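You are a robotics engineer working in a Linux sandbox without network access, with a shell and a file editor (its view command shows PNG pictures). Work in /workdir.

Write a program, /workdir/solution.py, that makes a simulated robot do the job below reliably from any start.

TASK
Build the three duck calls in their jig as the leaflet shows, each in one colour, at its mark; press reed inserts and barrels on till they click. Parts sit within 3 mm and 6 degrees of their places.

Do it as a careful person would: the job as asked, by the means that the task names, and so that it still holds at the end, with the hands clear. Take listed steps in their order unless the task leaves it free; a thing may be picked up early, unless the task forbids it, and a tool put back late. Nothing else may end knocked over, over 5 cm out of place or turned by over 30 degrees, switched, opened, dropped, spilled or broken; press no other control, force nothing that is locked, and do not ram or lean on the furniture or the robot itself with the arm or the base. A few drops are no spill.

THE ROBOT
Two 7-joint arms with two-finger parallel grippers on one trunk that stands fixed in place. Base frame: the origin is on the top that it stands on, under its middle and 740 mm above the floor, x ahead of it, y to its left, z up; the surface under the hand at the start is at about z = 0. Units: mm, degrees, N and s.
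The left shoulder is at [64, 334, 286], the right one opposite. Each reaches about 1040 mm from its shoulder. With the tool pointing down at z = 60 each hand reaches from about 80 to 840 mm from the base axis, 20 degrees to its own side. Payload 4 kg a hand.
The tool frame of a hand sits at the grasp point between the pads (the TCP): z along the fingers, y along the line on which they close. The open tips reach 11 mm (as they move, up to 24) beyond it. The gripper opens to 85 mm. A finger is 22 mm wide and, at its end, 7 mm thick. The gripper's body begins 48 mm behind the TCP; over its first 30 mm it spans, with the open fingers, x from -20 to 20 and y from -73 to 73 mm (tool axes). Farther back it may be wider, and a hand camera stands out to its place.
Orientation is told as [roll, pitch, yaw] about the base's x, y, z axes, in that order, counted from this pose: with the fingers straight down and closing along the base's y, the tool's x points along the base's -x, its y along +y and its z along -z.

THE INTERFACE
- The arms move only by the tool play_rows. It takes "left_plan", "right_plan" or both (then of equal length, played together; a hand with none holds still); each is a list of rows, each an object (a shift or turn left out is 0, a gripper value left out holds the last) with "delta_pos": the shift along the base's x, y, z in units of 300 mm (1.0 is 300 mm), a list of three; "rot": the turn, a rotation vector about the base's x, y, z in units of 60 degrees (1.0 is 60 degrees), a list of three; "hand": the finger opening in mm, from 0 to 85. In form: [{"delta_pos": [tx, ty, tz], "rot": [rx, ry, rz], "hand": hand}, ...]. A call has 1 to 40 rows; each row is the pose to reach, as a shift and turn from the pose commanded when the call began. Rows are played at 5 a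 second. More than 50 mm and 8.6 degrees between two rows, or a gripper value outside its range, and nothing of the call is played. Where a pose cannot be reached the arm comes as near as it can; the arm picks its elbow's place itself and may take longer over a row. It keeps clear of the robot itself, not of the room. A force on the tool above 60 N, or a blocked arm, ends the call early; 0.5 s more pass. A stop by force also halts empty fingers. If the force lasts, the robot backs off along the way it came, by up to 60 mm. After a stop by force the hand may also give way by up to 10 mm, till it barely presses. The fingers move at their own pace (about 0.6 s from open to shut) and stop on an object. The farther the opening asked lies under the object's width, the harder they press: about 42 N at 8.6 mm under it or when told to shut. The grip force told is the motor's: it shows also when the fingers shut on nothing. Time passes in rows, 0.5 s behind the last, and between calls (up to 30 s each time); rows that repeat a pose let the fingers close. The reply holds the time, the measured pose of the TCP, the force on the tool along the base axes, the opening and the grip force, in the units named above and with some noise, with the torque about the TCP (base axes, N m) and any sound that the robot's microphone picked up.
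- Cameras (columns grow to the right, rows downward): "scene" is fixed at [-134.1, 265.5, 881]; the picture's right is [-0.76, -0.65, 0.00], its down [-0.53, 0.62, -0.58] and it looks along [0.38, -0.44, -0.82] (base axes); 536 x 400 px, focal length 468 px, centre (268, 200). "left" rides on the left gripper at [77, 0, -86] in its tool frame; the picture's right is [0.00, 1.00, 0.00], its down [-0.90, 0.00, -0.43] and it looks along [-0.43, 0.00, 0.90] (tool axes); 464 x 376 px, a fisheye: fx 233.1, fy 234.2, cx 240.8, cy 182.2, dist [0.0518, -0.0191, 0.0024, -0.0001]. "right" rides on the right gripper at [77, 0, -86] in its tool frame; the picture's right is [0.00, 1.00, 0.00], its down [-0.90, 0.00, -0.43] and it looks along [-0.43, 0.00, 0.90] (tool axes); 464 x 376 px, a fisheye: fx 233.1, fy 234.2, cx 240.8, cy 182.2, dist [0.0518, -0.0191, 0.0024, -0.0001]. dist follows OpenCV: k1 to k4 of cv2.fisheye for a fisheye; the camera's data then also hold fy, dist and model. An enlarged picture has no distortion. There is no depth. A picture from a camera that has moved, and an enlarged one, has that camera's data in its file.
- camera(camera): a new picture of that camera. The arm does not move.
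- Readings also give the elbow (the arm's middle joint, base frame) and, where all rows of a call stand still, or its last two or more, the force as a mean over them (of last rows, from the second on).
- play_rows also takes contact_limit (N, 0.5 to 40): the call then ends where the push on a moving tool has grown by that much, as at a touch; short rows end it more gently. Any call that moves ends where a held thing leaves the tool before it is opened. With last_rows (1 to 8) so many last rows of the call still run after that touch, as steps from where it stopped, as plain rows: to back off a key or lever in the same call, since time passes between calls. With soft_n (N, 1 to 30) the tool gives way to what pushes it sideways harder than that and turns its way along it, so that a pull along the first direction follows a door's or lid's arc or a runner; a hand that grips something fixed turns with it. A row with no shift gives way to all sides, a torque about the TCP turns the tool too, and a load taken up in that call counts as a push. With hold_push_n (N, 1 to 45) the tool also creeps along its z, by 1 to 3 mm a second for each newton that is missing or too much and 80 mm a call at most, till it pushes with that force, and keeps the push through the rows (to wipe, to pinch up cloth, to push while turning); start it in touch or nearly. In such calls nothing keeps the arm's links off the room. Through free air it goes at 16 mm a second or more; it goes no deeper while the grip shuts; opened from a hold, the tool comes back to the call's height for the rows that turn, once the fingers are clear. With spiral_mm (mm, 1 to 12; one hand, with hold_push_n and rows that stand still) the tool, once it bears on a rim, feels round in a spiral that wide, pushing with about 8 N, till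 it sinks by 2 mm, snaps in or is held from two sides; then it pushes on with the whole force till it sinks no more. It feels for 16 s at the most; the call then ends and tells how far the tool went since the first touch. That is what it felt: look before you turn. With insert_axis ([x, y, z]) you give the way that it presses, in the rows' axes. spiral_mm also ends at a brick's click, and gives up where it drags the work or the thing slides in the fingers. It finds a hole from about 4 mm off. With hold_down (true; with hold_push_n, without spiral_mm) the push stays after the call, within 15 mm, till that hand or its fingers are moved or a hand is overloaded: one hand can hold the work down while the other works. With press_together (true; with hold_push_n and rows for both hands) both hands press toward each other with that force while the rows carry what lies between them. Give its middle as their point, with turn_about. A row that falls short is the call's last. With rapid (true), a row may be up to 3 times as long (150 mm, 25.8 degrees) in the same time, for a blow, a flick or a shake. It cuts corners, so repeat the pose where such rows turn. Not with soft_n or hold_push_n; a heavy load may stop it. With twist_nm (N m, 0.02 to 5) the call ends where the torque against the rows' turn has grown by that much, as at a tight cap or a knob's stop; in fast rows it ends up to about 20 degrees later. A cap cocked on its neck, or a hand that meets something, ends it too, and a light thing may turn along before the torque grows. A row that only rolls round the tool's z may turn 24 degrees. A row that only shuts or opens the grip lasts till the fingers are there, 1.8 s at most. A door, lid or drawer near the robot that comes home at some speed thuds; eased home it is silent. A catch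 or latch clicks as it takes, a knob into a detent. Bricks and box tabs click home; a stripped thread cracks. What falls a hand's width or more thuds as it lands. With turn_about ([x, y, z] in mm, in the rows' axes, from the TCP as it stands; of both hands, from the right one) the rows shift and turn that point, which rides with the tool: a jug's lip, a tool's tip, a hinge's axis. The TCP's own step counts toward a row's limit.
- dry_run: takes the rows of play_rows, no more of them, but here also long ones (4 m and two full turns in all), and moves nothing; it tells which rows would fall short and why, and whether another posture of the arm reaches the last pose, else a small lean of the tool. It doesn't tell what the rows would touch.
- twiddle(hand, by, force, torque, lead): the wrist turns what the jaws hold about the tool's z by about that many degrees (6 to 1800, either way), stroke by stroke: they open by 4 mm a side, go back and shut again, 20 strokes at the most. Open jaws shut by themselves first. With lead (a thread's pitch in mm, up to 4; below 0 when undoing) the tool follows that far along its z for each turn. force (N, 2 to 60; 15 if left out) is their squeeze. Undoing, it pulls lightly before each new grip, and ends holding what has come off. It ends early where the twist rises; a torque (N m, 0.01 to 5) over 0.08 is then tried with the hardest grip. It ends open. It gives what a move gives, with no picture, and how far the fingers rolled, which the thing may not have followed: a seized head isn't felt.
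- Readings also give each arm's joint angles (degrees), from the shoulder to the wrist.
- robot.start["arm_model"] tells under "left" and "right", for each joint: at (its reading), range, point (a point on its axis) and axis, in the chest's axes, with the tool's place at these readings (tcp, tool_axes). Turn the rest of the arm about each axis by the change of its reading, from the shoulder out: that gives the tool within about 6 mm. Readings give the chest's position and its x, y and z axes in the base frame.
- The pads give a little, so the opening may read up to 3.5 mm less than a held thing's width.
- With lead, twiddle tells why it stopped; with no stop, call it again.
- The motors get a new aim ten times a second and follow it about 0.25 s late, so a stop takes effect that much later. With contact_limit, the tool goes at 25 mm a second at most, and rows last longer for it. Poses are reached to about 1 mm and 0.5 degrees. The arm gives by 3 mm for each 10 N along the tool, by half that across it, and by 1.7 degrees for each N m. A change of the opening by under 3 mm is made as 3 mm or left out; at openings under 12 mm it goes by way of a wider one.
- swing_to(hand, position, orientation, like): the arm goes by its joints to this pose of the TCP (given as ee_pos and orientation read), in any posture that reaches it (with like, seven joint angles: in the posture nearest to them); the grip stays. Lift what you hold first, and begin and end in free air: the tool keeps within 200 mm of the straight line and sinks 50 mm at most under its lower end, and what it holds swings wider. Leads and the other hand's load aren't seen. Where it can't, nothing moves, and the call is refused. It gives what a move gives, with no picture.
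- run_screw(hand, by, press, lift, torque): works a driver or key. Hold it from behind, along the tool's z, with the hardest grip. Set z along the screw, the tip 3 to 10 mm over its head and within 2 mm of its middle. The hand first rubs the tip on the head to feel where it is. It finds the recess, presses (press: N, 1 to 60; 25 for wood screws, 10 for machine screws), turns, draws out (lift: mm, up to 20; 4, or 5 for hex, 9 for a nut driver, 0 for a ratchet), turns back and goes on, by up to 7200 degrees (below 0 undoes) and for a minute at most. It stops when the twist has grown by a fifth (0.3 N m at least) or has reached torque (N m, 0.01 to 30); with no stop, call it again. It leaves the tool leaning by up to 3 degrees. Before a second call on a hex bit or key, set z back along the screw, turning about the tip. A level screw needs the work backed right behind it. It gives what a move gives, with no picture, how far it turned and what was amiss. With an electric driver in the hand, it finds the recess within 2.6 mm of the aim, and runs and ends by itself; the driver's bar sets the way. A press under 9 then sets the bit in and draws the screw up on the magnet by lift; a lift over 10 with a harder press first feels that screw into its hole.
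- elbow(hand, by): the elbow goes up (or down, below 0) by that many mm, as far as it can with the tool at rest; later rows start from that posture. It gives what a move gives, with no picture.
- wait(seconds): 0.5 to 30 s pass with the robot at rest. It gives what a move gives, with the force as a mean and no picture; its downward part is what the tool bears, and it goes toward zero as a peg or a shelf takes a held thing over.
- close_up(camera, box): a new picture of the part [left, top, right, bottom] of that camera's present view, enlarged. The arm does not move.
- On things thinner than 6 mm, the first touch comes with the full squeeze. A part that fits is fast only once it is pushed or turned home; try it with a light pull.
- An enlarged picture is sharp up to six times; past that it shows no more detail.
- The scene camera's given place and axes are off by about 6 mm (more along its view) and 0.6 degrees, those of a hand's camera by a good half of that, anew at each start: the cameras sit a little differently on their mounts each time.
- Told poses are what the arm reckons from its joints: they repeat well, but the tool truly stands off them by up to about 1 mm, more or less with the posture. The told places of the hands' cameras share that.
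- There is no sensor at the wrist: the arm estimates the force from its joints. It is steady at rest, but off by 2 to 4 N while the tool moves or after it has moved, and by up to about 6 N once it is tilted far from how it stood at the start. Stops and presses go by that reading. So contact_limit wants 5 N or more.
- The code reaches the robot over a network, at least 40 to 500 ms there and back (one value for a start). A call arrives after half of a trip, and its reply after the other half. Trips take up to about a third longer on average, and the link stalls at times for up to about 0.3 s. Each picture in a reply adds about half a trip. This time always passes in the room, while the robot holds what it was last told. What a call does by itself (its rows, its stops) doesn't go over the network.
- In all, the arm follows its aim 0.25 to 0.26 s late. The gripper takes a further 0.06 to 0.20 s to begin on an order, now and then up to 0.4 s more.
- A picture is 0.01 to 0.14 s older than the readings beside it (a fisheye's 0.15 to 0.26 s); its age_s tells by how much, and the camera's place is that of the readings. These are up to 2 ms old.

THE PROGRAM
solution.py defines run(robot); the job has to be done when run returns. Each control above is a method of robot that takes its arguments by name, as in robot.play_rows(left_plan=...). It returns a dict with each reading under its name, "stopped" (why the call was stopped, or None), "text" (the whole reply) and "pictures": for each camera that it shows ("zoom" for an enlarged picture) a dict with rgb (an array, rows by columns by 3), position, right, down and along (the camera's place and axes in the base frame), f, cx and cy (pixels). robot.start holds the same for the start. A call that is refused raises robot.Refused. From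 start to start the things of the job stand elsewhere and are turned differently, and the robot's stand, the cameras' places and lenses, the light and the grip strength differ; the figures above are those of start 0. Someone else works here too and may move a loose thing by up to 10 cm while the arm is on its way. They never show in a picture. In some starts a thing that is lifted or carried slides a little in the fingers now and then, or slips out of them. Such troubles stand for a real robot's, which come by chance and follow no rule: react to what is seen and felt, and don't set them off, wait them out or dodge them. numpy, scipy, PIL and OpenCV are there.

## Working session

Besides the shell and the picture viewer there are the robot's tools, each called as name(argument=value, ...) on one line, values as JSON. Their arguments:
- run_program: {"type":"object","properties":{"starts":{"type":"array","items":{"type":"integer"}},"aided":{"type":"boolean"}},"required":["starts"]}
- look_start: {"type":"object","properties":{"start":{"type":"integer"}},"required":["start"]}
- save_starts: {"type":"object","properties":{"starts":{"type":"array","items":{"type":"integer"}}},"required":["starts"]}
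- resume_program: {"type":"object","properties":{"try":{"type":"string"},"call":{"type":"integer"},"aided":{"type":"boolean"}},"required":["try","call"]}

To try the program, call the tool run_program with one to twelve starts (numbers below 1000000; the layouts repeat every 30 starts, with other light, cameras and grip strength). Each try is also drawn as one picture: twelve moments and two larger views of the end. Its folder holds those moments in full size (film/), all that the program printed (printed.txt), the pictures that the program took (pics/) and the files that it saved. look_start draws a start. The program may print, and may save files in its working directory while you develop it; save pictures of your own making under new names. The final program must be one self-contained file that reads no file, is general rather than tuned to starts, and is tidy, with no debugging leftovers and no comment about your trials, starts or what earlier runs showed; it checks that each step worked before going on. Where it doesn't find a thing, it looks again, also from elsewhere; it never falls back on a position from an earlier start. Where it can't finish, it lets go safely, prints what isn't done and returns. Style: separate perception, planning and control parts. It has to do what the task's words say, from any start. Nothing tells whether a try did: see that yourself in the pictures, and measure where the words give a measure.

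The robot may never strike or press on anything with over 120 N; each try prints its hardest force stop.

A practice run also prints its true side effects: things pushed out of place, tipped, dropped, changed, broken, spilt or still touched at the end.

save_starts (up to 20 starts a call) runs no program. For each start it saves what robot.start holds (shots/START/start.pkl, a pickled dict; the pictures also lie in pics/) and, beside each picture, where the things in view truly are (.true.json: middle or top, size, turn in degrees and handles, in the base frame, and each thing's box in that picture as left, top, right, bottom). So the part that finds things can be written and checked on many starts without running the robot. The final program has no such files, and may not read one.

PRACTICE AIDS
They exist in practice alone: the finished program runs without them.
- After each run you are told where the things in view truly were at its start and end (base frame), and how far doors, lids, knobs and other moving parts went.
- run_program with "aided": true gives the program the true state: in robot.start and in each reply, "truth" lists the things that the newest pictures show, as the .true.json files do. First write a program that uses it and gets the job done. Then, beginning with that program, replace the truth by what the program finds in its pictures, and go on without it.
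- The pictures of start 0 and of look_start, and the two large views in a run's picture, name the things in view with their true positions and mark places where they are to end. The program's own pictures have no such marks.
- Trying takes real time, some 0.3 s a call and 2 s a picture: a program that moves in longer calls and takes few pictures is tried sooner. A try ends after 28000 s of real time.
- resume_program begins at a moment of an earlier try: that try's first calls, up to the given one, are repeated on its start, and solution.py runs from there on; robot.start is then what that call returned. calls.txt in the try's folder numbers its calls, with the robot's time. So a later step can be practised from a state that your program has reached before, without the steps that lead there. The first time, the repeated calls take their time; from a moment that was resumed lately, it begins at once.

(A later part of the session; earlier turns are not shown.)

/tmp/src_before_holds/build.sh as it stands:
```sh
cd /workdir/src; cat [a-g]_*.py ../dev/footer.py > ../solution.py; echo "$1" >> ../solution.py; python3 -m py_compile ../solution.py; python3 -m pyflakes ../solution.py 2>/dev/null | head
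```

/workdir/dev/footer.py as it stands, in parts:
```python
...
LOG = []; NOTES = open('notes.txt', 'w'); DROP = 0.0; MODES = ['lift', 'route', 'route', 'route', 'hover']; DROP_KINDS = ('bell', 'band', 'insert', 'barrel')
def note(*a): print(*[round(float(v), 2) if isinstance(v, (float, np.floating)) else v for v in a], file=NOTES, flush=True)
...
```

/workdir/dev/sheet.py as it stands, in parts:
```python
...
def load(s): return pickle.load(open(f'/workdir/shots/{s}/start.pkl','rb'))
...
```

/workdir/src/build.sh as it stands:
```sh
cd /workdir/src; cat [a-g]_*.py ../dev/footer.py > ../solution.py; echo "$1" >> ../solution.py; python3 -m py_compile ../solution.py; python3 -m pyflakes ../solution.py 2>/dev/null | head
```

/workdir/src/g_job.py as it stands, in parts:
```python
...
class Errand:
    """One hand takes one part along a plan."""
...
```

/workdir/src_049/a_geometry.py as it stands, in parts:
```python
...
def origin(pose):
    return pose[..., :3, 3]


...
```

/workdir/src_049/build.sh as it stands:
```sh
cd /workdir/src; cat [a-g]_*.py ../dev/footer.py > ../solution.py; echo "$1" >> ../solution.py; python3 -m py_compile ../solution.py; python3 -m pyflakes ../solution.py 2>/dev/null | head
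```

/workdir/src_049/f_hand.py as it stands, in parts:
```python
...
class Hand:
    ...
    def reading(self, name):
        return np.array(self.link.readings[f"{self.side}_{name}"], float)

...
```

run_program(starts=[200,201,202,203,204,205,206,207,208,209,210,211])

```text
start 200: the program ran to its end; ended at 1219 s after 667 calls; force stops 0; side effects: none; picture: runs/054_start200/film.png
truly, at the start (base frame, mm): orange call bell middle [169.0, 67.0, 37.0], turned -114.0 degrees; brass band middle [435.0, -70.0, 7.0], turned -87.0 degrees; green call bell middle [452.0, 85.0, 37.0], turned 65.0 degrees; brass band middle [268.0, -333.0, 7.0], turned 156.0 degrees; white call bell middle [305.0, 77.0, 37.0], turned -171.0 degrees; brass band middle [163.0, -343.0, 7.0], turned 114.0 degrees; orange reed insert middle [382.0, 31.0, 39.0], turned -94.0 degrees; orange call barrel middle [426.0, -208.0, 16.0], turned -125.0 degrees; green reed insert middle [386.0, 79.0, 39.0], turned -94.0 degrees; green call barrel middle [151.0, -128.0, 16.0], turned 135.0 degrees; white reed insert middle [389.0, 127.0, 39.0], turned -94.0 degrees; white call barrel middle [416.0, -319.0, 16.0], turned 30.0 degrees; reed block middle [385.0, 79.0, 10.0], turned -94.0 degrees; duck call set leaflet middle [615.0, -164.0, 133.0], turned -90.0 degrees
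truly, at the end (base frame, mm): orange call bell middle [307.0, -29.0, 45.0], turned -108.0 degrees; brass band middle [307.0, -29.0, 63.0], turned -87.0 degrees; green call bell middle [308.0, -116.0, 45.0], turned 65.0 degrees; brass band middle [308.0, -116.0, 63.0], turned 156.0 degrees; white call bell middle [309.0, -200.0, 45.0], turned -169.0 degrees; brass band middle [309.0, -200.0, 63.0], turned 144.0 degrees; orange reed insert middle [307.0, -29.0, 95.0], turned -90.0 degrees; orange call barrel middle [307.0, -29.0, 105.0], turned 161.0 degrees; green reed insert middle [308.0, -116.0, 95.0], turned -90.0 degrees; green call barrel middle [308.0, -116.0, 105.0], turned 168.0 degrees; white reed insert middle [309.0, -200.0, 95.0], turned -90.0 degrees; white call barrel middle [309.0, -200.0, 105.0], turned -90.0 degrees

start 201: the program ran to its end; ended at 2374 s after 1149 calls; force stops 0; side effects: none; picture: runs/054_start201/film.png
truly, at the start (base frame, mm): orange call bell middle [460.0, 163.0, 37.0], turned 112.0 degrees; brass band middle [215.0, 101.0, 7.0], turned 49.0 degrees; green call bell middle [268.0, 298.0, 37.0], turned 117.0 degrees; brass band middle [273.0, -205.0, 7.0], turned -20.0 degrees; white call bell middle [335.0, 275.0, 37.0], turned -140.0 degrees; brass band middle [489.0, 50.0, 7.0], turned 73.0 degrees; orange reed insert middle [494.0, 239.0, 39.0], turned -88.0 degrees; orange call barrel middle [465.0, -112.0, 16.0], turned 60.0 degrees; green reed insert middle [492.0, 287.0, 39.0], turned -88.0 degrees; green call barrel middle [268.0, -5.0, 16.0], turned -81.0 degrees; white reed insert middle [490.0, 335.0, 39.0], turned -88.0 degrees; white call barrel middle [463.0, -267.0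, 16.0], turned -126.0 degrees; reed block middle [492.0, 287.0, 10.0], turned -88.0 degrees; duck call set leaflet middle [640.0, 124.0, 133.0], turned -90.0 degrees
truly, at the end (base frame, mm): orange call bell middle [358.0, 170.0, 45.0], turned 111.0 degrees; brass band middle [358.0, 170.0, 63.0], turned 48.0 degrees; green call bell middle [358.0, 85.0, 45.0], turned 117.0 degrees; brass band middle [357.0, 85.0, 63.0], turned -21.0 degrees; white call bell middle [357.0, 1.0, 45.0], turned 48.0 degrees; brass band middle [358.0, 1.0, 63.0], turned -103.0 degrees; orange reed insert middle [358.0, 170.0, 95.0], turned -90.0 degrees; orange call barrel middle [358.0, 170.0, 105.0], turned 90.0 degrees; green reed insert middle [358.0, 85.0, 95.0], turned -90.0 degrees; green call barrel middle [358.0, 85.0, 105.0], turned -165.0 degrees; white reed insert middle [357.0, 1.0, 95.0], turned -90.0 degrees; white call barrel middle [357.0, 0.0, 105.0], turned -61.0 degrees
white call: the right hand ended 0 mm short: stopped in row 3 (right hand): the held thing left the tool; the commanded pose is now the measured one
green call: the left hand ended 113 mm short: stopped in row 7 (left hand): the held thing left the tool; the commanded pose is now the measured one
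green call: the left hand ended 19 mm short: stopped in row 15 (left hand): the held thing left the tool; the commanded pose is now the measured one
green call: the right hand ended 290 mm short: stopped in row 3 (right hand): the held thing left the tool; the commanded pose is now the measured one

start 202: the program ran to its end; ended at 2100 s after 1114 calls; force stops 0; side effects: none; picture: runs/054_start202/film.png
truly, at the start (base frame, mm): orange call bell middle [229.0, 271.0, 37.0], turned 60.0 degrees; brass band middle [362.0, -397.0, 7.0], turned 78.0 degrees; green call bell middle [466.0, -84.0, 37.0], turned -131.0 degrees; brass band middle [480.0, -233.0, 7.0], turned 143.0 degrees; white call bell middle [373.0, 296.0, 37.0], turned 45.0 degrees; brass band middle [285.0, -403.0, 7.0], turned -71.0 degrees; orange reed insert middle [423.0, 102.0, 39.0], turned -99.0 degrees; orange call barrel middle [161.0, -548.0, 16.0], turned 51.0 degrees; green reed insert middle [431.0, 149.0, 39.0], turned -99.0 degrees; green call barrel middle [184.0, -205.0, 16.0], turned -68.0 degrees; white reed insert middle [439.0, 197.0, 39.0], turned -99.0 degrees; white call barrel middle [525.0, -510.0, 16.0], turned 102.0 degrees; duck call set leaflet middle [654.0, -181.0, 133.0], turned -91.0 degrees; reed block middle [431.0, 149.0, 10.0], turned -99.0 degrees
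truly, at the end (base frame, mm): orange call bell middle [358.0, -31.0, 45.0], turned 59.0 degrees; brass band middle [359.0, -116.0, 63.0], turned 77.0 degrees; green call bell middle [359.0, -116.0, 45.0], turned -131.0 degrees; brass band middle [358.0, -30.0, 63.0], turned 142.0 degrees; white call bell middle [359.0, -200.0, 45.0], turned 123.0 degrees; brass band middle [359.0, -200.0, 63.0], turned -44.0 degrees; orange reed insert middle [358.0, -31.0, 95.0], turned -91.0 degrees; orange call barrel middle [358.0, -30.0, 105.0], turned 112.0 degrees; green reed insert middle [359.0, -116.0, 95.0], turned -91.0 degrees; green call barrel middle [358.0, -115.0, 105.0], turned 136.0 degrees; white reed insert middle [359.0, -200.0, 95.0], turned -90.0 degrees; white call barrel middle [359.0, -200.0, 105.0], turned -60.0 degrees
white call: the left hand ended 153 mm short: stopped in row 8 (left hand): the held thing left the tool; the commanded pose is now the measured one
orange call: the right hand ended 40 mm short: stopped in row 16 (right hand): the held thing left the tool; the commanded pose is now the measured one
green call: the left hand ended 336 mm short: stopped in row 7 (left hand): the held thing left the tool; the commanded pose is now the measured one

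start 203: the program ran to its end; ended at 1619 s after 781 calls; force stops 0; side effects: none; picture: runs/054_start203/film.png
truly, at the start (base frame, mm): orange call bell middle [253.0, 27.0, 37.0], turned -54.0 degrees; brass band middle [258.0, 211.0, 7.0], turned 53.0 degrees; green call bell middle [108.0, 109.0, 37.0], turned 72.0 degrees; brass band middle [355.0, -300.0, 7.0], turned 147.0 degrees; white call bell middle [272.0, 405.0, 37.0], turned -160.0 degrees; brass band middle [207.0, -270.0, 7.0], turned -124.0 degrees; orange reed insert middle [388.0, 281.0, 39.0], turned -71.0 degrees; orange call barrel middle [459.0, -183.0, 16.0], turned 91.0 degrees; green reed insert middle [373.0, 327.0, 39.0], turned -71.0 degrees; green call barrel middle [427.0, 118.0, 16.0], turned -64.0 degrees; white reed insert middle [357.0, 372.0, 39.0], turned -71.0 degrees; white call barrel middle [343.0, -201.0, 16.0], turned -28.0 degrees; reed block middle [373.0, 327.0, 10.0], turned -71.0 degrees; duck call set leaflet middle [645.0, 79.0, 133.0], turned -85.0 degrees
truly, at the end (base frame, mm): orange call bell middle [358.0, 169.0, 45.0], turned -54.0 degrees; brass band middle [359.0, 169.0, 63.0], turned 52.0 degrees; green call bell middle [359.0, 85.0, 45.0], turned 49.0 degrees; brass band middle [359.0, 86.0, 63.0], turned 124.0 degrees; white call bell middle [358.0, 0.0, 45.0], turned -160.0 degrees; brass band middle [358.0, 0.0, 63.0], turned -124.0 degrees; orange reed insert middle [358.0, 169.0, 95.0], turned -89.0 degrees; orange call barrel middle [358.0, 169.0, 105.0], turned -120.0 degrees; green reed insert middle [359.0, 85.0, 95.0], turned -89.0 degrees; green call barrel middle [359.0, 85.0, 105.0], turned 169.0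 degrees; white reed insert middle [358.0, 0.0, 95.0], turned -91.0 degrees; white call barrel middle [358.0, 0.0, 105.0], turned -59.0 degrees

start 204: the program ran to its end; ended at 1146 s after 639 calls; force stops 0; side effects: none; picture: runs/054_start204/film.png
truly, at the start (base frame, mm): orange call bell middle [282.0, 1.0, 37.0], turned 149.0 degrees; brass band middle [-7.0, -254.0, 7.0], turned 131.0 degrees; green call bell middle [9.0, -104.0, 37.0], turned 175.0 degrees; brass band middle [284.0, -79.0, 7.0], turned -158.0 degrees; white call bell middle [99.0, 214.0, 37.0], turned 26.0 degrees; brass band middle [276.0, -169.0, 7.0], turned 73.0 degrees; orange reed insert middle [233.0, 137.0, 39.0], turned -64.0 degrees; orange call barrel middle [247.0, -381.0, 16.0], turned 54.0 degrees; green reed insert middle [211.0, 180.0, 39.0], turned -64.0 degrees; green call barrel middle [181.0, -253.0, 16.0], turned 52.0 degrees; white reed insert middle [190.0, 223.0, 39.0], turned -64.0 degrees; white call barrel middle [-69.0, -409.0, 16.0], turned 177.0 degrees; duck call set leaflet middle [452.0, -111.0, 133.0], turned -86.0 degrees; reed block middle [211.0, 180.0, 10.0], turned -64.0 degrees
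truly, at the end (base frame, mm): orange call bell middle [158.0, 69.0, 45.0], turned 149.0 degrees; brass band middle [159.0, -101.0, 63.0], turned 102.0 degrees; green call bell middle [158.0, -15.0, 45.0], turned 176.0 degrees; brass band middle [157.0, 69.0, 63.0], turned -128.0 degrees; white call bell middle [159.0, -100.0, 45.0], turned 116.0 degrees; brass band middle [158.0, -14.0, 63.0], turned 73.0 degrees; orange reed insert middle [158.0, 69.0, 95.0], turned -90.0 degrees; orange call barrel middle [158.0, 69.0, 105.0], turned 30.0 degrees; green reed insert middle [158.0, -15.0, 95.0], turned -90.0 degrees; green call barrel middle [158.0, -15.0, 105.0], turned -1.0 degrees; white reed insert middle [159.0, -100.0, 95.0], turned -90.0 degrees; white call barrel middle [159.0, -100.0, 105.0], turned 11.0 degrees

start 205: the program ran to its end; ended at 4424 s after 2142 calls; force stops 0; side effects: none; picture: runs/054_start205/film.png
truly, at the start (base frame, mm): orange call bell middle [142.0, 10.0, 37.0], turned -52.0 degrees; brass band middle [466.0, -77.0, 7.0], turned 7.0 degrees; green call bell middle [213.0, -50.0, 37.0], turned -96.0 degrees; brass band middle [435.0, -145.0, 7.0], turned -159.0 degrees; white call bell middle [448.0, 95.0, 37.0], turned 147.0 degrees; brass band middle [212.0, -168.0, 7.0], turned 5.0 degrees; orange reed insert middle [349.0, 186.0, 39.0], turned -86.0 degrees; orange call barrel middle [105.0, -61.0, 16.0], turned -6.0 degrees; green reed insert middle [345.0, 234.0, 39.0], turned -86.0 degrees; green call barrel middle [177.0, -271.0, 16.0], turned 97.0 degrees; white reed insert middle [342.0, 281.0, 39.0], turned -86.0 degrees; white call barrel middle [347.0, -269.0, 16.0], turned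 -173.0 degrees; reed block middle [345.0, 234.0, 10.0], turned -86.0 degrees; duck call set leaflet middle [612.0, -78.0, 133.0], turned -91.0 degrees
truly, at the end (base frame, mm): orange call bell middle [307.0, 20.0, 45.0], turned -51.0 degrees; brass band middle [307.0, 20.0, 63.0], turned 7.0 degrees; green call bell middle [242.0, -63.0, 31.0], turned -95.0 degrees; brass band middle [308.0, -149.0, 63.0], turned -160.0 degrees; white call bell middle [308.0, -149.0, 45.0], turned 146.0 degrees; brass band middle [187.0, -59.0, 14.0], turned 169.0 degrees; orange reed insert middle [307.0, 20.0, 95.0], turned -89.0 degrees; orange call barrel middle [308.0, 20.0, 105.0], turned 177.0 degrees; green reed insert middle [195.0, -60.0, 16.0], turned -97.0 degrees; green call barrel middle [308.0, -66.0, 51.0], turned 72.0 degrees; white reed insert middle [308.0, -149.0, 95.0], turned -90.0 degrees; white call barrel middle [308.0, -149.0, 105.0], turned 133.0 degrees
green call: the green barrel isn't where it was
green call: the green barrel isn't home
green call: the green barrel isn't home
green call: the green barrel isn't where it was
Not done: the green call lacks its barrel.

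start 206: the program ran to its end; ended at 1348 s after 695 calls; force stops 0; side effects: none; picture: runs/054_start206/film.png
truly, at the start (base frame, mm): orange call bell middle [550.0, 319.0, 37.0], turned 136.0 degrees; brass band middle [385.0, 186.0, 7.0], turned 39.0 degrees; green call bell middle [331.0, 38.0, 37.0], turned -122.0 degrees; brass band middle [66.0, -99.0, 7.0], turned -75.0 degrees; white call bell middle [173.0, 108.0, 37.0], turned 58.0 degrees; brass band middle [278.0, -194.0, 7.0], turned 48.0 degrees; orange reed insert middle [204.0, 264.0, 39.0], turned -112.0 degrees; orange call barrel middle [287.0, -278.0, 16.0], turned -156.0 degrees; green reed insert middle [221.0, 308.0, 39.0], turned -112.0 degrees; green call barrel middle [309.0, 153.0, 16.0], turned -97.0 degrees; white reed insert middle [239.0, 353.0, 39.0], turned -112.0 degrees; white call barrel middle [311.0, -48.0, 16.0], turned -94.0 degrees; duck call set leaflet middle [556.0, 19.0, 133.0], turned -89.0 degrees; reed block middle [221.0, 308.0, 10.0], turned -112.0 degrees
truly, at the end (base frame, mm): orange call bell middle [257.0, 120.0, 45.0], turned 138.0 degrees; brass band middle [258.0, 120.0, 63.0], turned 42.0 degrees; green call bell middle [257.0, 35.0, 45.0], turned -122.0 degrees; brass band middle [257.0, -50.0, 63.0], turned -75.0 degrees; white call bell middle [257.0, -49.0, 45.0], turned 58.0 degrees; orange reed insert middle [257.0, 120.0, 95.0], turned -89.0 degrees; orange call barrel middle [258.0, 120.0, 105.0], turned 42.0 degrees; green reed insert middle [257.0, 35.0, 95.0], turned -90.0 degrees; green call barrel middle [257.0, 35.0, 105.0], turned -169.0 degrees; white reed insert middle [257.0, -49.0, 95.0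], turned -90.0 degrees; white call barrel middle [257.0, -49.0, 105.0], turned -135.0 degrees

start 207: the program ran to its end; ended at 1253 s after 641 calls; force stops 0; side effects: none; picture: runs/054_start207/film.png
truly, at the start (base frame, mm): orange call bell middle [452.0, 415.0, 37.0], turned 141.0 degrees; brass band middle [218.0, 41.0, 7.0], turned 121.0 degrees; green call bell middle [439.0, 532.0, 37.0], turned -33.0 degrees; brass band middle [119.0, -216.0, 7.0], turned -127.0 degrees; white call bell middle [96.0, 217.0, 37.0], turned -168.0 degrees; brass band middle [332.0, -259.0, 7.0], turned -67.0 degrees; orange reed insert middle [355.0, 269.0, 39.0], turned -79.0 degrees; orange call barrel middle [375.0, -145.0, 16.0], turned -62.0 degrees; green reed insert middle [346.0, 316.0, 39.0], turned -79.0 degrees; green call barrel middle [198.0, -196.0, 16.0], turned -125.0 degrees; white reed insert middle [337.0, 363.0, 39.0], turned -79.0 degrees; white call barrel middle [500.0, 39.0, 16.0], turned -136.0 degrees; reed block middle [346.0, 316.0, 10.0], turned -79.0 degrees; duck call set leaflet middle [660.0, 65.0, 133.0], turned -90.0 degrees
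truly, at the end (base frame, mm): orange call bell middle [358.0, 171.0, 45.0], turned 141.0 degrees; brass band middle [358.0, 171.0, 63.0], turned 121.0 degrees; green call bell middle [358.0, 84.0, 45.0], turned -33.0 degrees; brass band middle [359.0, -1.0, 63.0], turned -128.0 degrees; white call bell middle [359.0, -1.0, 45.0], turned -169.0 degrees; brass band middle [357.0, 84.0, 63.0], turned -66.0 degrees; orange reed insert middle [358.0, 171.0, 95.0], turned -92.0 degrees; orange call barrel middle [358.0, 170.0, 105.0], turned -180.0 degrees; green reed insert middle [358.0, 84.0, 95.0], turned -92.0 degrees; green call barrel middle [357.0, 84.0, 105.0], turned 167.0 degrees; white reed insert middle [359.0, -1.0, 95.0], turned -91.0 degrees; white call barrel middle [358.0, -1.0, 105.0], turned -150.0 degrees

start 208: the program ran to its end; ended at 995 s after 587 calls; force stops 0; side effects: none; picture: runs/054_start208/film.png
truly, at the start (base frame, mm): orange call bell middle [407.0, 49.0, 37.0], turned 123.0 degrees; brass band middle [173.0, -149.0, 7.0], turned 165.0 degrees; green call bell middle [94.0, 66.0, 37.0], turned 104.0 degrees; brass band middle [190.0, -91.0, 7.0], turned 158.0 degrees; white call bell middle [388.0, 240.0, 37.0], turned -61.0 degrees; brass band middle [389.0, -227.0, 7.0], turned 123.0 degrees; orange reed insert middle [310.0, 192.0, 39.0], turned -86.0 degrees; orange call barrel middle [448.0, -328.0, 16.0], turned -119.0 degrees; green reed insert middle [306.0, 240.0, 39.0], turned -86.0 degrees; green call barrel middle [419.0, -113.0, 16.0], turned 95.0 degrees; white reed insert middle [302.0, 288.0, 39.0], turned -86.0 degrees; white call barrel middle [286.0, -285.0, 16.0], turned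 69.0 degrees; duck call set leaflet middle [612.0, -21.0, 133.0], turned -91.0 degrees; reed block middle [306.0, 240.0, 10.0], turned -86.0 degrees
truly, at the end (base frame, mm): orange call bell middle [309.0, 71.0, 45.0], turned 124.0 degrees; brass band middle [307.0, -15.0, 63.0], turned 165.0 degrees; green call bell middle [307.0, -16.0, 45.0], turned 104.0 degrees; brass band middle [309.0, 70.0, 63.0], turned 160.0 degrees; white call bell middle [308.0, -101.0, 45.0], turned -63.0 degrees; brass band middle [309.0, -101.0, 63.0], turned 122.0 degrees; orange reed insert middle [309.0, 71.0, 95.0], turned -90.0 degrees; orange call barrel middle [308.0, 71.0, 105.0], turned 180.0 degrees; green reed insert middle [307.0, -16.0, 95.0], turned -90.0 degrees; green call barrel middle [307.0, -16.0, 105.0], turned -180.0 degrees; white reed insert middle [308.0, -101.0, 95.0], turned -91.0 degrees; white call barrel middle [308.0, -100.0, 105.0], turned 180.0 degrees

start 209: the program ran to its end; ended at 2026 s after 1181 calls; force stops 0; side effects: none; picture: runs/054_start209/film.png
truly, at the start (base frame, mm): orange call bell middle [475.0, -89.0, 37.0], turned 143.0 degrees; brass band middle [485.0, -185.0, 7.0], turned 110.0 degrees; green call bell middle [236.0, 355.0, 37.0], turned 10.0 degrees; brass band middle [215.0, 2.0, 7.0], turned 2.0 degrees; white call bell middle [248.0, 198.0, 37.0], turned -91.0 degrees; brass band middle [366.0, -385.0, 7.0], turned 41.0 degrees; orange reed insert middle [438.0, 26.0, 39.0], turned -88.0 degrees; orange call barrel middle [84.0, -475.0, 16.0], turned 118.0 degrees; green reed insert middle [437.0, 74.0, 39.0], turned -88.0 degrees; green call barrel middle [185.0, -147.0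, 16.0], turned 159.0 degrees; white reed insert middle [435.0, 122.0, 39.0], turned -88.0 degrees; white call barrel middle [451.0, -295.0, 16.0], turned -88.0 degrees; reed block middle [437.0, 74.0, 10.0], turned -88.0 degrees; duck call set leaflet middle [637.0, -163.0, 133.0], turned -87.0 degrees
truly, at the end (base frame, mm): orange call bell middle [358.0, -30.0, 45.0], turned 138.0 degrees; brass band middle [359.0, -116.0, 63.0], turned 105.0 degrees; green call bell middle [358.0, -115.0, 45.0], turned 13.0 degrees; brass band middle [358.0, -30.0, 63.0], turned 2.0 degrees; white call bell middle [359.0, -201.0, 45.0], turned -90.0 degrees; brass band middle [359.0, -201.0, 63.0], turned 72.0 degrees; orange reed insert middle [358.0, -30.0, 95.0], turned -90.0 degrees; orange call barrel middle [358.0, -30.0, 105.0], turned 143.0 degrees; green reed insert middle [358.0, -115.0, 95.0], turned -90.0 degrees; green call barrel middle [358.0, -115.0, 105.0], turned 165.0 degrees; white reed insert middle [359.0, -201.0, 95.0], turned -90.0 degrees; white call barrel middle [358.0, -201.0, 105.0], turned -61.0 degrees
green call: the green barrel has turned in the fingers
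green call: the green barrel has turned in the fingers
green call: the left hand ended 584 mm short: stopped in row 3 (left hand): the held thing left the tool; the commanded pose is now the measured one
green call: the left hand ended 6 mm short: stopped in row 3 (left hand): the held thing left the tool; the commanded pose is now the measured one

start 210: the program ran to its end; ended at 1224 s after 638 calls; force stops 0; side effects: none; picture: runs/054_start210/film.png
truly, at the start (base frame, mm): orange call bell middle [394.0, 133.0, 37.0], turned -175.0 degrees; brass band middle [351.0, -440.0, 7.0], turned 71.0 degrees; green call bell middle [289.0, -55.0, 37.0], turned -111.0 degrees; brass band middle [407.0, -283.0, 7.0], turned 12.0 degrees; white call bell middle [252.0, 248.0, 37.0], turned 63.0 degrees; brass band middle [174.0, -183.0, 7.0], turned -117.0 degrees; orange reed insert middle [462.0, 67.0, 39.0], turned -95.0 degrees; orange call barrel middle [182.0, -281.0, 16.0], turned -69.0 degrees; green reed insert middle [466.0, 115.0, 39.0], turned -95.0 degrees; green call barrel middle [216.0, -407.0, 16.0], turned -87.0 degrees; white reed insert middle [470.0, 163.0, 39.0], turned -95.0 degrees; white call barrel middle [158.0, -46.0, 16.0], turned 30.0 degrees; duck call set leaflet middle [617.0, -88.0, 133.0], turned -88.0 degrees; reed block middle [466.0, 115.0, 10.0], turned -95.0 degrees
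truly, at the end (base frame, mm): orange call bell middle [358.0, -30.0, 45.0], turned -175.0 degrees; brass band middle [358.0, -200.0, 63.0], turned 84.0 degrees; green call bell middle [357.0, -115.0, 45.0], turned -111.0 degrees; brass band middle [357.0, -114.0, 63.0], turned 12.0 degrees; white call bell middle [358.0, -199.0, 45.0], turned 63.0 degrees; brass band middle [358.0, -31.0, 63.0], turned -116.0 degrees; orange reed insert middle [358.0, -30.0, 95.0], turned -90.0 degrees; orange call barrel middle [358.0, -30.0, 105.0], turned 161.0 degrees; green reed insert middle [357.0, -115.0, 95.0], turned -90.0 degrees; green call barrel middle [357.0, -115.0, 105.0], turned -60.0 degrees; white reed insert middle [358.0, -199.0, 95.0], turned -90.0 degrees; white call barrel middle [358.0, -199.0, 105.0], turned 179.0 degrees

start 211: the program ran to its end; ended at 1504 s after 723 calls; force stops 0; side effects: none; picture: runs/054_start211/film.png
truly, at the start (base frame, mm): orange call bell middle [346.0, 249.0, 37.0], turned -67.0 degrees; brass band middle [369.0, -484.0, 7.0], turned 30.0 degrees; green call bell middle [93.0, 166.0, 37.0], turned 180.0 degrees; brass band middle [512.0, -337.0, 7.0], turned 89.0 degrees; white call bell middle [177.0, -120.0, 37.0], turned -1.0 degrees; brass band middle [285.0, -433.0, 7.0], turned 63.0 degrees; orange reed insert middle [312.0, 65.0, 39.0], turned -61.0 degrees; orange call barrel middle [61.0, -477.0, 16.0], turned 85.0 degrees; green reed insert middle [289.0, 108.0, 39.0], turned -61.0 degrees; green call barrel middle [415.0, -204.0, 16.0], turned 70.0 degrees; white reed insert middle [266.0, 150.0, 39.0], turned -61.0 degrees; white call barrel middle [367.0, -145.0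, 16.0], turned -103.0 degrees; duck call set leaflet middle [577.0, -61.0, 133.0], turned -93.0 degrees; reed block middle [289.0, 108.0, 10.0], turned -61.0 degrees
truly, at the end (base frame, mm): orange call bell middle [309.0, -80.0, 45.0], turned -67.0 degrees; brass band middle [309.0, -250.0, 63.0], turned 16.0 degrees; green call bell middle [308.0, -165.0, 45.0], turned 179.0 degrees; brass band middle [309.0, -80.0, 63.0], turned 89.0 degrees; white call bell middle [308.0, -251.0, 45.0], turned -1.0 degrees; brass band middle [309.0, -165.0, 63.0], turned 63.0 degrees; orange reed insert middle [309.0, -80.0, 95.0], turned -90.0 degrees; orange call barrel middle [309.0, -80.0, 105.0], turned 75.0 degrees; green reed insert middle [308.0, -165.0, 95.0], turned -91.0 degrees; green call barrel middle [308.0, -165.0, 105.0], turned -180.0 degrees; white reed insert middle [308.0, -251.0, 95.0], turned -90.0 degrees; white call barrel middle [309.0, -251.0, 105.0], turned -105.0 degrees
```

```bash
cd /workdir; d=runs/054_start205; ls $d/pics | wc -l; python3 - <<'EOF'
import re
L=[l.split() for l in open('/workdir/runs/054_start205/calls.txt')]
out=[];last=None
for l in L:
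    if l[3]!=last: out.append([l[0],l[1],l[3],1]); last=l[3]
    else: out[-1][3]+=1
ab={'play_rows':'p','swing_to':'s','close_up':'c'}
print(' '.join(f"{ab[o[2]]}{o[3]}"+(f"@{o[0]}" if o[2]=='close_up' and o[3]==1 else '') for o in out if 380<int(o[0])<900))
EOF
ls $d/pics | sed -n '1,12p'; ls $d/film
```

```text
1714
c1@387 p17 c1@405 p1 s1 p1 c1@409 p8 c1@418 p17 c1@436 p1 s4 p1 c3 p1 c3 s1 p1 s1 p1 c3 p1 c3 p1 s5 p1 c1@468 p8 c1@477 p19 c1@497 s1 p1 s2 p1 c1@503 p1 s4 p1 c6 s2 p1 c6 s3 p1 c6 s2 p1 c6 s3 p1 c6 s2 p1 c6 s3 p1 c6 s2 p1 c6 s5 p1 c1@588 p1 c1@590 s1 p1 s6 p1 c1@600 s3 p1 c1@605 p8 c1@614 p8 c1@623 p27 c1@651 p18 c1@670 s1 p1 s1 p1 c6 s2 p1 c6 s2 p1 c6 s2 p1 c6 s3 p1 c6 s2 p1 c6 s3 p1 c6 s2 p1 c6 s4 p1 c1@751 p1 c1@753 s1 p1 s1 p1 c1@758 p1 c1@760 s1 p1 s1 p1 c1@765 p14 s1 p1 s2 p1 c1@785 p1 c1@787 s1 p1 s1 p1 c1@792 p1 c1@794 s1 p1 s2 p1 c1@800 p8 c1@809 p18 c1@828 s1 p1 s2 p1 c6 s2 p1 c6 s3 p1 c6 s2 p1 c6 s3 p1 c6 s2 p1 c6 s3 p1 c6 s2 p1
000_left.json
000_left.png
000_right.json
000_right.png
000_scene.json
000_scene.png
013_zoom.json
013_zoom.png
014_zoom.json
014_zoom.png
015_zoom.json
015_zoom.png
00_0s.png
01_76s.png
02_212s.png
03_357s.png
04_704s.png
05_1077s.png
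06_1478s.png
07_2034s.png
08_2791s.png
09_3271s.png
10_3816s.png
11_4424s.png
```

```bash
cd /workdir; cat > dev/callpics.py <<'EOF'
"""callpics.py RUN WIDTH NCOL CALL...: sheet of the close-ups taken at these calls"""
import sys,glob,os
from PIL import Image, ImageDraw
run,w,nc=sys.argv[1],int(sys.argv[2]),int(sys.argv[3])
L=[l.split() for l in open(f'/workdir/runs/{run}/calls.txt')]
cs=[(int(l[0]),l[1]) for l in L if l[3]=='close_up']
fs=sorted(glob.glob(f'/workdir/runs/{run}/pics/*_zoom.png'),key=lambda f:int(os.path.basename(f).split('_')[0]))
assert len(fs)==len(cs),(len(fs),len(cs))
m={c:(t,f) for (c,t),f in zip(cs,fs)}
want=list(map(int,sys.argv[4:])); out=Image.new('RGB',(w*nc,w*((len(want)+nc-1)//nc)))
for k,c in enumerate(want):
    im=Image.open(m[c][1]).convert('RGB').resize((w,w)); ImageDraw.Draw(im).text((3,3),f'{c} t={m[c][0]}',fill=(255,255,0)); out.paste(im,(w*(k%nc),w*(k//nc)))
out.save('/tmp/callpics.png')
EOF
python3 dev/callpics.py 054_start205 250 6 468 477 497 503 588 590 600 605 614 623 651 670 751 753 765 800 809 828
```

```text
(no output)
```

View /tmp/callpics.png

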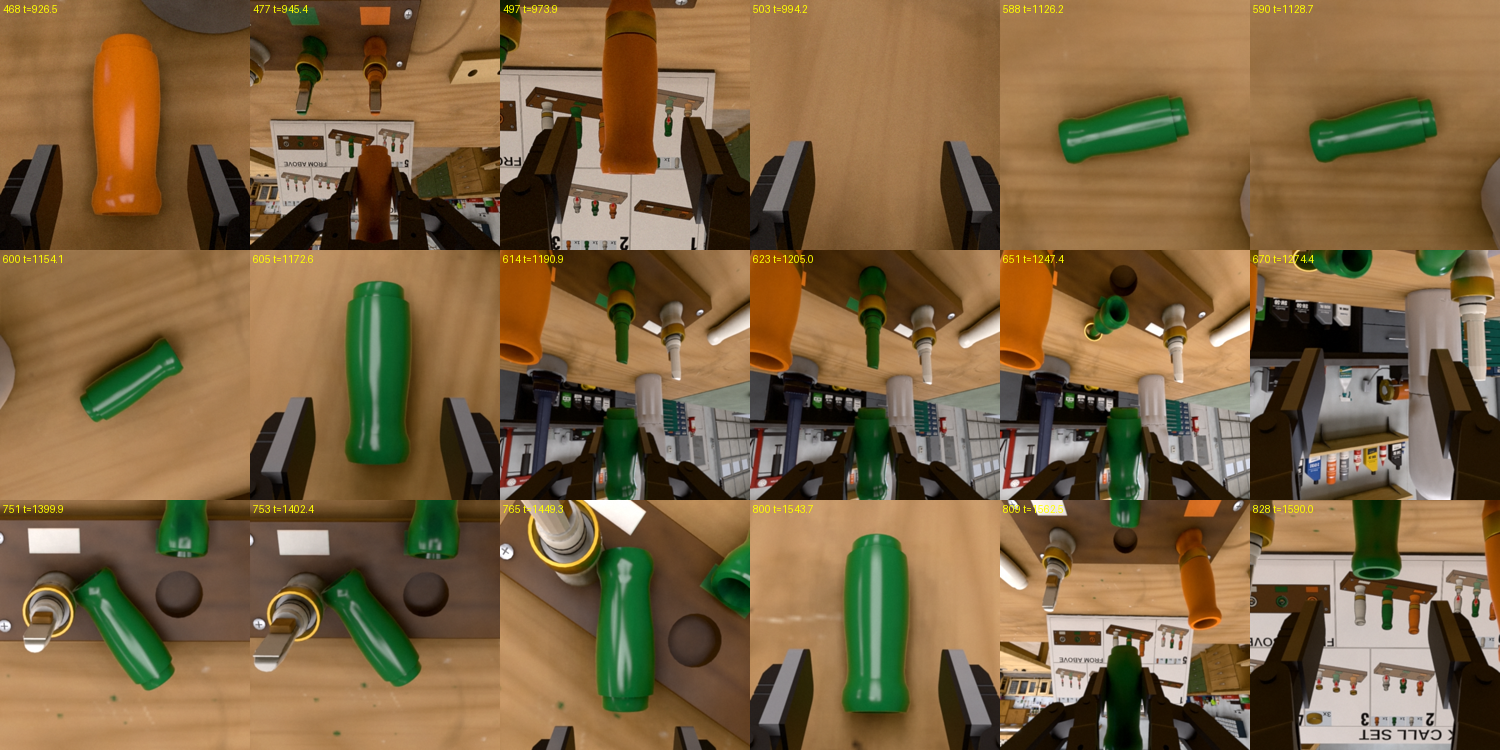

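```bash
cd /workdir; cat > /tmp/extra.py <<'EOF'
_play = Hand.play
VERB = [False]
def play(self, poses, opening=None, **options):
    r = _play(self, poses, opening, **options)
    if VERB[0]: note('   play', self.link.readings['clock'], len(poses), origin(self.pose), 'aim', origin(poses[-1]), 'push', self.push, 'tq', self.reading('ft_torque'), 'open', self.opening)
    return r
Hand.play = play
_put_on = Errand.put_on
def put_on(e, *a):
    VERB[0] = e.part.name == 'green barrel'
    try: _put_on(e, *a)
    finally:
        if VERB[0]: pickle.dump((dict(e.rig.link.robot.start), LOG), open('log.pkl', 'wb'))
    if VERB[0]: raise RuntimeError('enough')
Errand.put_on = put_on
EOF
sh src/build.sh "$(cat /tmp/extra.py)"; sed -n '/^def fit_held/,/^def [a-z_]*(/p' src/d_perception.py; sed -n '/    def seen_goal/,/^    def [a-z_]*(/p' src/d_perception.py
```

```text
def fit_held(view, part, tool, opening, height_known):
    """The pose of an upright part between the fingers, or None if it has swung round in them.

    One view hardly tells a part that sits further back from one that has slid down. So small
    differences are taken for the former and large ones for the latter, unless a touch has told its height.
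    """
    views, tip, half = [view.unmasked()], fingertip(opening), opening / 2
    hand = [Thing("hand", Box(*corners), tool) for corners in (
        ((-10, half + 2.5, tip - 60), (10, half + 20, tip - 1)), ((-10, -half - 20, tip - 60), (10, -half - 2.5, tip - 1)),
        ((-19, -40, -80), (19, 40, -47)))]
    pads = shift(origin(tool) + (tip - 8) * axis_of(tool)) @ level_axes(tool)
    if height_known:
        starts = [(x * pads[:3, 0], (1.5, 0.3, 0.2, 0, 0.5, 0)) for x in (0, -3, 3, -6, 6)]
    else:
        starts = [(0 * Z, (0.8, 0.3, 0.2, 0, 0.3, 0)), *((z * Z, (0.25, 0.3, 1.3, 0, 0.3, 0)) for z in (-2.5, -5, -8))]
    found, upright = [], 0.0
    for offset, spread in starts:
        pose, share, _ = fit(views, part.at(shift(offset) @ part.pose), spread, hand, pads)
        aside, _, up = np.abs(origin(pose - part.pose) @ pads[:3, :3])
        found.append((share - (0.01 * aside if height_known else 0.04 * aside ** 2 + min(0.05 * up, 0.1)), pose))
        upright = max(upright, share)
    note("held", *[f"{s:.2f}{(origin(p - part.pose) @ pads[:3, :3]).round(1)}" for s, p in found])
    swings = pads @ turn(Y, np.arange(-105, 106, 15.0)) @ inverse(pads) @ part.pose
    fits = [fit(views, part.at(pose), (0.8, 0.3, 1.3, 0, 5, 0), hand, pads) for pose in swings]
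    share, pose = best_of((share, pose) for pose, share, _ in fits)
    note("swing", upright, share, angle_between(axis_of(pose), Z))
    swung = share > upright + 0.1 and angle_between(axis_of(pose), Z) > 12
    return None if swung or upright < 0.24 else best_of(found)[1]


def calibrate(camera, jig, views, fingers, finger_view):
    def seen_goal(self, view, goal):
        """Where one view shows a goal on the jig: over its socket, or over the bell that stands there."""
        jig = fit([view], self.jig, (1, 1, 0.5, 0, 0, 0.15), self.around(self.jig))[0]
        offset = origin(jig @ inverse(self.jig.pose) @ goal - goal)
        note("jig", offset)
        for bell in self.calls[self.colour_under(goal)][:1]:
            pose, share, _ = fit([view], bell.at(shift(offset) @ bell.pose), (0.5, 0.5, 0, 0, 0, 0), self.around(bell))
            note("bell", share, origin(pose - bell.pose))
            if share > 0.3:
                offset = origin(pose - bell.pose)
        return shift(offset * (1, 1, 0)) @ goal

    def shows(self, view, part):
```

run_program(starts=[205], aided=true)

```text
start 205: the program ran to its end; ended at 1336 s after 697 calls; force stops 0; side effects: none; picture: runs/055_start205/film.png
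truly, at the start (base frame, mm): orange call bell middle [142.0, 10.0, 37.0], turned -52.0 degrees; brass band middle [466.0, -77.0, 7.0], turned 7.0 degrees; green call bell middle [213.0, -50.0, 37.0], turned -96.0 degrees; brass band middle [435.0, -145.0, 7.0], turned -159.0 degrees; white call bell middle [448.0, 95.0, 37.0], turned 147.0 degrees; brass band middle [212.0, -168.0, 7.0], turned 5.0 degrees; orange reed insert middle [349.0, 186.0, 39.0], turned -86.0 degrees; orange call barrel middle [105.0, -61.0, 16.0], turned -6.0 degrees; green reed insert middle [345.0, 234.0, 39.0], turned -86.0 degrees; green call barrel middle [177.0, -271.0, 16.0], turned 97.0 degrees; white reed insert middle [342.0, 281.0, 39.0], turned -86.0 degrees; white call barrel middle [347.0, -269.0, 16.0], turned -173.0 degrees; reed block middle [345.0, 234.0, 10.0], turned -86.0 degrees; duck call set leaflet middle [612.0, -78.0, 133.0], turned -91.0 degrees
truly, at the end (base frame, mm): orange call bell middle [308.0, 21.0, 45.0], turned -51.0 degrees; brass band middle [308.0, 21.0, 63.0], turned 7.0 degrees; green call bell middle [308.0, -66.0, 45.0], turned -96.0 degrees; brass band middle [308.0, -151.0, 63.0], turned -168.0 degrees; white call bell middle [308.0, -151.0, 45.0], turned 138.0 degrees; brass band middle [308.0, -66.0, 63.0], turned 5.0 degrees; orange reed insert middle [308.0, 21.0, 95.0], turned -89.0 degrees; orange call barrel middle [307.0, 20.0, 105.0], turned -179.0 degrees; green reed insert middle [308.0, -66.0, 95.0], turned -90.0 degrees; green call barrel middle [308.0, -66.0, 105.0], turned -61.0 degrees; white reed insert middle [308.0, -151.0, 95.0], turned -91.0 degrees; white call barrel middle [347.0, -269.0, 16.0], turned -173.0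 degrees; duck call set leaflet middle [612.0, -78.0, 133.0], turned -91.0 degrees; reed block middle [345.0, 234.0, 10.0], turned -86.0 degrees
Stopped: enough
Not done: the green call lacks its barrel.
Not done: the white call lacks its barrel.
```

```bash
cd /workdir; python3 dev/final.py >/dev/null; python3 - <<'EOF'
import glob,os,json,numpy as np
np.set_printoptions(precision=2,suppress=True)
run='054_start205'
L=[l.split() for l in open(f'runs/{run}/calls.txt')]
cs=[int(l[0]) for l in L if l[3]=='close_up']
fs=sorted(glob.glob(f'runs/{run}/pics/*_zoom.json'),key=lambda f:int(os.path.basename(f).split('_')[0]))
m=dict(zip(cs,fs))
for c in (605,614,623,651,670):
    j=json.load(open(m[c])); print(c,os.path.basename(m[c]),np.array(j['position']),np.array(j['along']))
print(' '.join(f"{l[0]}:{l[1]}" for l in L if 605<=int(l[0])<=671))
EOF
grep -n -A40 "== green barrel" runs/055_start205/notes.txt | grep -v "^.*pic " | tail -42 | cut -c1-190; python3 dev/callpics.py 054_start205 500 3 614 623 651
```

```text
605 658_zoom.json [ 110.1 -173.   195.3] [ 0.05 -0.19 -0.98]
614 667_zoom.json [417.2  -1.  202.8] [-0.85 -0.5  -0.17]
623 677_zoom.json [417.5  -1.4 196.9] [-0.85 -0.5  -0.17]
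651 705_zoom.json [418.5  -1.4 198.8] [-0.85 -0.5  -0.17]
670 725_zoom.json [463.1  25.4 117.7] [-0.85 -0.5  -0.17]
605:1172.6 606:1174.6 607:1177.0 608:1178.2 609:1179.8 610:1181.3 611:1182.7 612:1189.4 613:1190.7 614:1190.9 615:1193.4 616:1194.5 617:1195.9 618:1199.2 619:1200.3 620:1201.5 621:1202.7 622:1204.8 623:1205.0 624:1208.0 625:1209.2 626:1210.3 627:1213.7 628:1214.8 629:1216.0 630:1217.1 631:1218.2 632:1219.3 633:1220.5 634:1221.6 635:1222.7 636:1223.8 637:1225.8 638:1226.9 639:1228.1 640:1232.3 641:1233.5 642:1234.6 643:1235.8 644:1237.7 645:1238.8 646:1240.0 647:1242.8 648:1243.9 649:1245.0 650:1247.2 651:1247.4 652:1249.9 653:1251.0 654:1252.2 655:1256.9 656:1258.0 657:1259.2 658:1260.3 659:1261.5 660:1262.6 661:1263.7 662:1264.9 663:1266.0 664:1267.1 665:1268.2 666:1269.4 667:1270.5 668:1272.0 669:1274.2 670:1274.4 671:1276.2
250:== green barrel right 7.0 put_on [-0.  57.  96.8] [  0.   -35.   120.06]
252-other end 0.64
253-near green barrel 1.27 [-0.3  -0.16  0.  ] [-0.   -0.   -0.32]
254-   play 1290.6 4 [ 173.2 -234.    49.6] aim [ 172.78 -234.03   49.18] push [0.1 0.8 1. ] tq [ 0.05 -0.08  0.28] open 46.0
255-   play 1293.0 5 [ 176.  -265.2   28.8] aim [ 176.28 -264.86   29.03] push [0.5 1.2 0.3] tq [-0.13  0.08  0.2 ] open 46.0
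256-   play 1294.2 2 [ 176.5 -271.8   25.2] aim [ 177.04 -271.53   24.67] push [-0.2  1.7  1.7] tq [0.05 0.01 0.28] open 46.0
257-   play 1295.8 3 [ 176.5 -271.7   25.2] aim [ 176.5 -271.8   25.2] push [-0.1  1.9  1.7] tq [0.04 0.02 0.25] open 36.8
258-   play 1297.3 3 [ 176.5 -271.7   25.2] aim [ 176.5 -271.7   25.2] push [-0.4  1.7  1.9] tq [0.06 0.   0.3 ] open 33.1
259-grip 33.1 [-0.54 -0.17  0.53] [-0.4  1.7  1.9]
260-   play 1298.6 3 [ 176.8 -272.5   50.1] aim [ 176.5 -271.7   50.2] push [-0.6  0.5  0.7] tq [ 0.11 -0.08  0.17] open 33.1
261-   play 1305.6 31 [312.7 -70.9 218.7] aim [312.22 -71.94 219.29] push [ 0.4  0.8 -0.3] tq [0.08 0.2  0.  ] open 33.1
262-   play 1306.9 3 [312.1 -72.2 217.6] aim [312.46 -72.42 217.66] push [0.3 0.7 0.4] tq [0.02 0.3  0.06] open 33.1
264-held 0.57[ 0.6 -0.1  0.1] 0.56[ 0.1 -0.1  0.3] 0.30[-0.1 -0.2 -3.9] 0.28[-0.1 -0.2 -4.2]
265-swing 0.58 0.66 1.13
266-jig [-0.14 -0.62 -0.09]
267-bell 0.58 [ 0.35 -0.87 -0.09]
268-   play 1309.7 4 [313.  -74.6 187.9] aim [313.01 -73.86 187.6 ] push [-0.2  0.9  1.2] tq [-0.03  0.16  0.02] open 33.1
269-   play 1310.8 2 [313.  -74.2 181.5] aim [312.98 -74.17 181.6 ] push [0.  0.7 0.5] tq [-0.03  0.21  0.09] open 33.1
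270-   play 1311.9 2 [313.1 -74.  175.2] aim [312.98 -74.01 175.6 ] push [0.3 1.5 1.2] tq [-0.05  0.27  0.23] open 33.1
271-   play 1316.7 20 [312.7 -73.1 119.4] aim [313.03 -73.94 119.1 ] push [-0.1 -1.3 -1.2] tq [ 0.16  0.27 -0.01] open 33.1
272-lowered [-0.27  0.79 15.3 ] [-0.1 -1.3 -1.2]
273-   play 1317.8 2 [312.8 -73.  118.1] aim [312.7 -73.1 117.4] push [ 0.1 -1.1  1.2] tq [ 0.09  0.22 -0.06] open 33.1
274-   play 1318.9 2 [313.  -73.1 116.9] aim [312.8 -73.  116.1] push [-0.2 -0.9  2.8] tq [ 0.25  0.14 -0.05] open 33.1
275-   play 1320.1 2 [313.3 -73.1 115.9] aim [313.  -73.1 114.9] push [-0.3 -1.7  4.5] tq [ 0.4   0.29 -0.08] open 33.1
276-   play 1321.2 2 [313.2 -73.3 113.1] aim [313.3 -73.1 113.9] push [-0.1  0.5  2.6] tq [0.17 0.26 0.11] open 33.1
277-   play 1322.4 2 [313.2 -73.1 111.3] aim [313.2 -73.3 111.1] push [-0.5  0.5  3.2] tq [0.08 0.17 0.15] open 33.1
278-   play 1323.5 2 [313.4 -73.3 110.2] aim [313.2 -73.1 109.3] push [-0.5  0.   5.5] tq [0.05 0.11 0.09] open 33.1
279-   play 1324.7 2 [313.4 -73.1 109.3] aim [313.4 -73.3 108.2] push [-1.2 -0.7  9. ] tq [ 0.11  0.22 -0.03] open 33.1
280-   play 1325.8 2 [313.5 -73.  108.7] aim [313.4 -73.1 107.3] push [-1.3 -0.5 12. ] tq [0.06 0.25 0.02] open 33.1
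281-   play 1326.9 2 [313.5 -73.4 107.6] aim [313.5 -73.  106.7] push [-1.7 -0.9 16.2] tq [ 0.08  0.17 -0.06] open 33.1
282-  heard 1328.0 snap None
283-   play 1328.0 2 [313.4 -73.4 104.5] aim [313.5 -73.4 105.6] push [-1.3 -0.8 11.7] tq [ 0.16  0.12 -0.11] open 33.1
284-   play 1329.2 2 [313.4 -73.3 103.5] aim [313.4 -73.4 102.5] push [-1.6 -1.  14.5] tq [ 0.16  0.13 -0.07] open 33.1
285-   play 1330.3 2 [313.6 -73.3 103.4] aim [313.4 -73.3 101.5] push [-1.9 -1.5 19.8] tq [ 0.13  0.17 -0.06] open 33.1
286-pressed [ 1.02  0.15 -0.61] [-1.9 -1.5 19.8] True
287-   play 1331.4 2 [313.3 -73.2 103.5] aim [313.34 -73.5  108.75] push [-0.9  0.   7.8] tq [ 0.15  0.01 -0.04] open 33.1
288-   play 1332.6 2 [313.1 -73.6 103.6] aim [313.18 -73.2  105.61] push [-0.6  0.1  2.8] tq [ 0.23  0.05 -0.02] open 33.1
289-   play 1334.2 3 [312.3 -73.3 103. ] aim [313.1 -73.6 103.6] push [-0.7 -0.9 -0.4] tq [ 0.1   0.12 -0.03] open 46.0
290-   play 1336.3 7 [ 331.6 -106.   155.9] aim [ 331.23 -105.64  156.11] push [-1.  -0.2 -2. ] tq [ 0.12  0.21 -0.11] open 46.0
```

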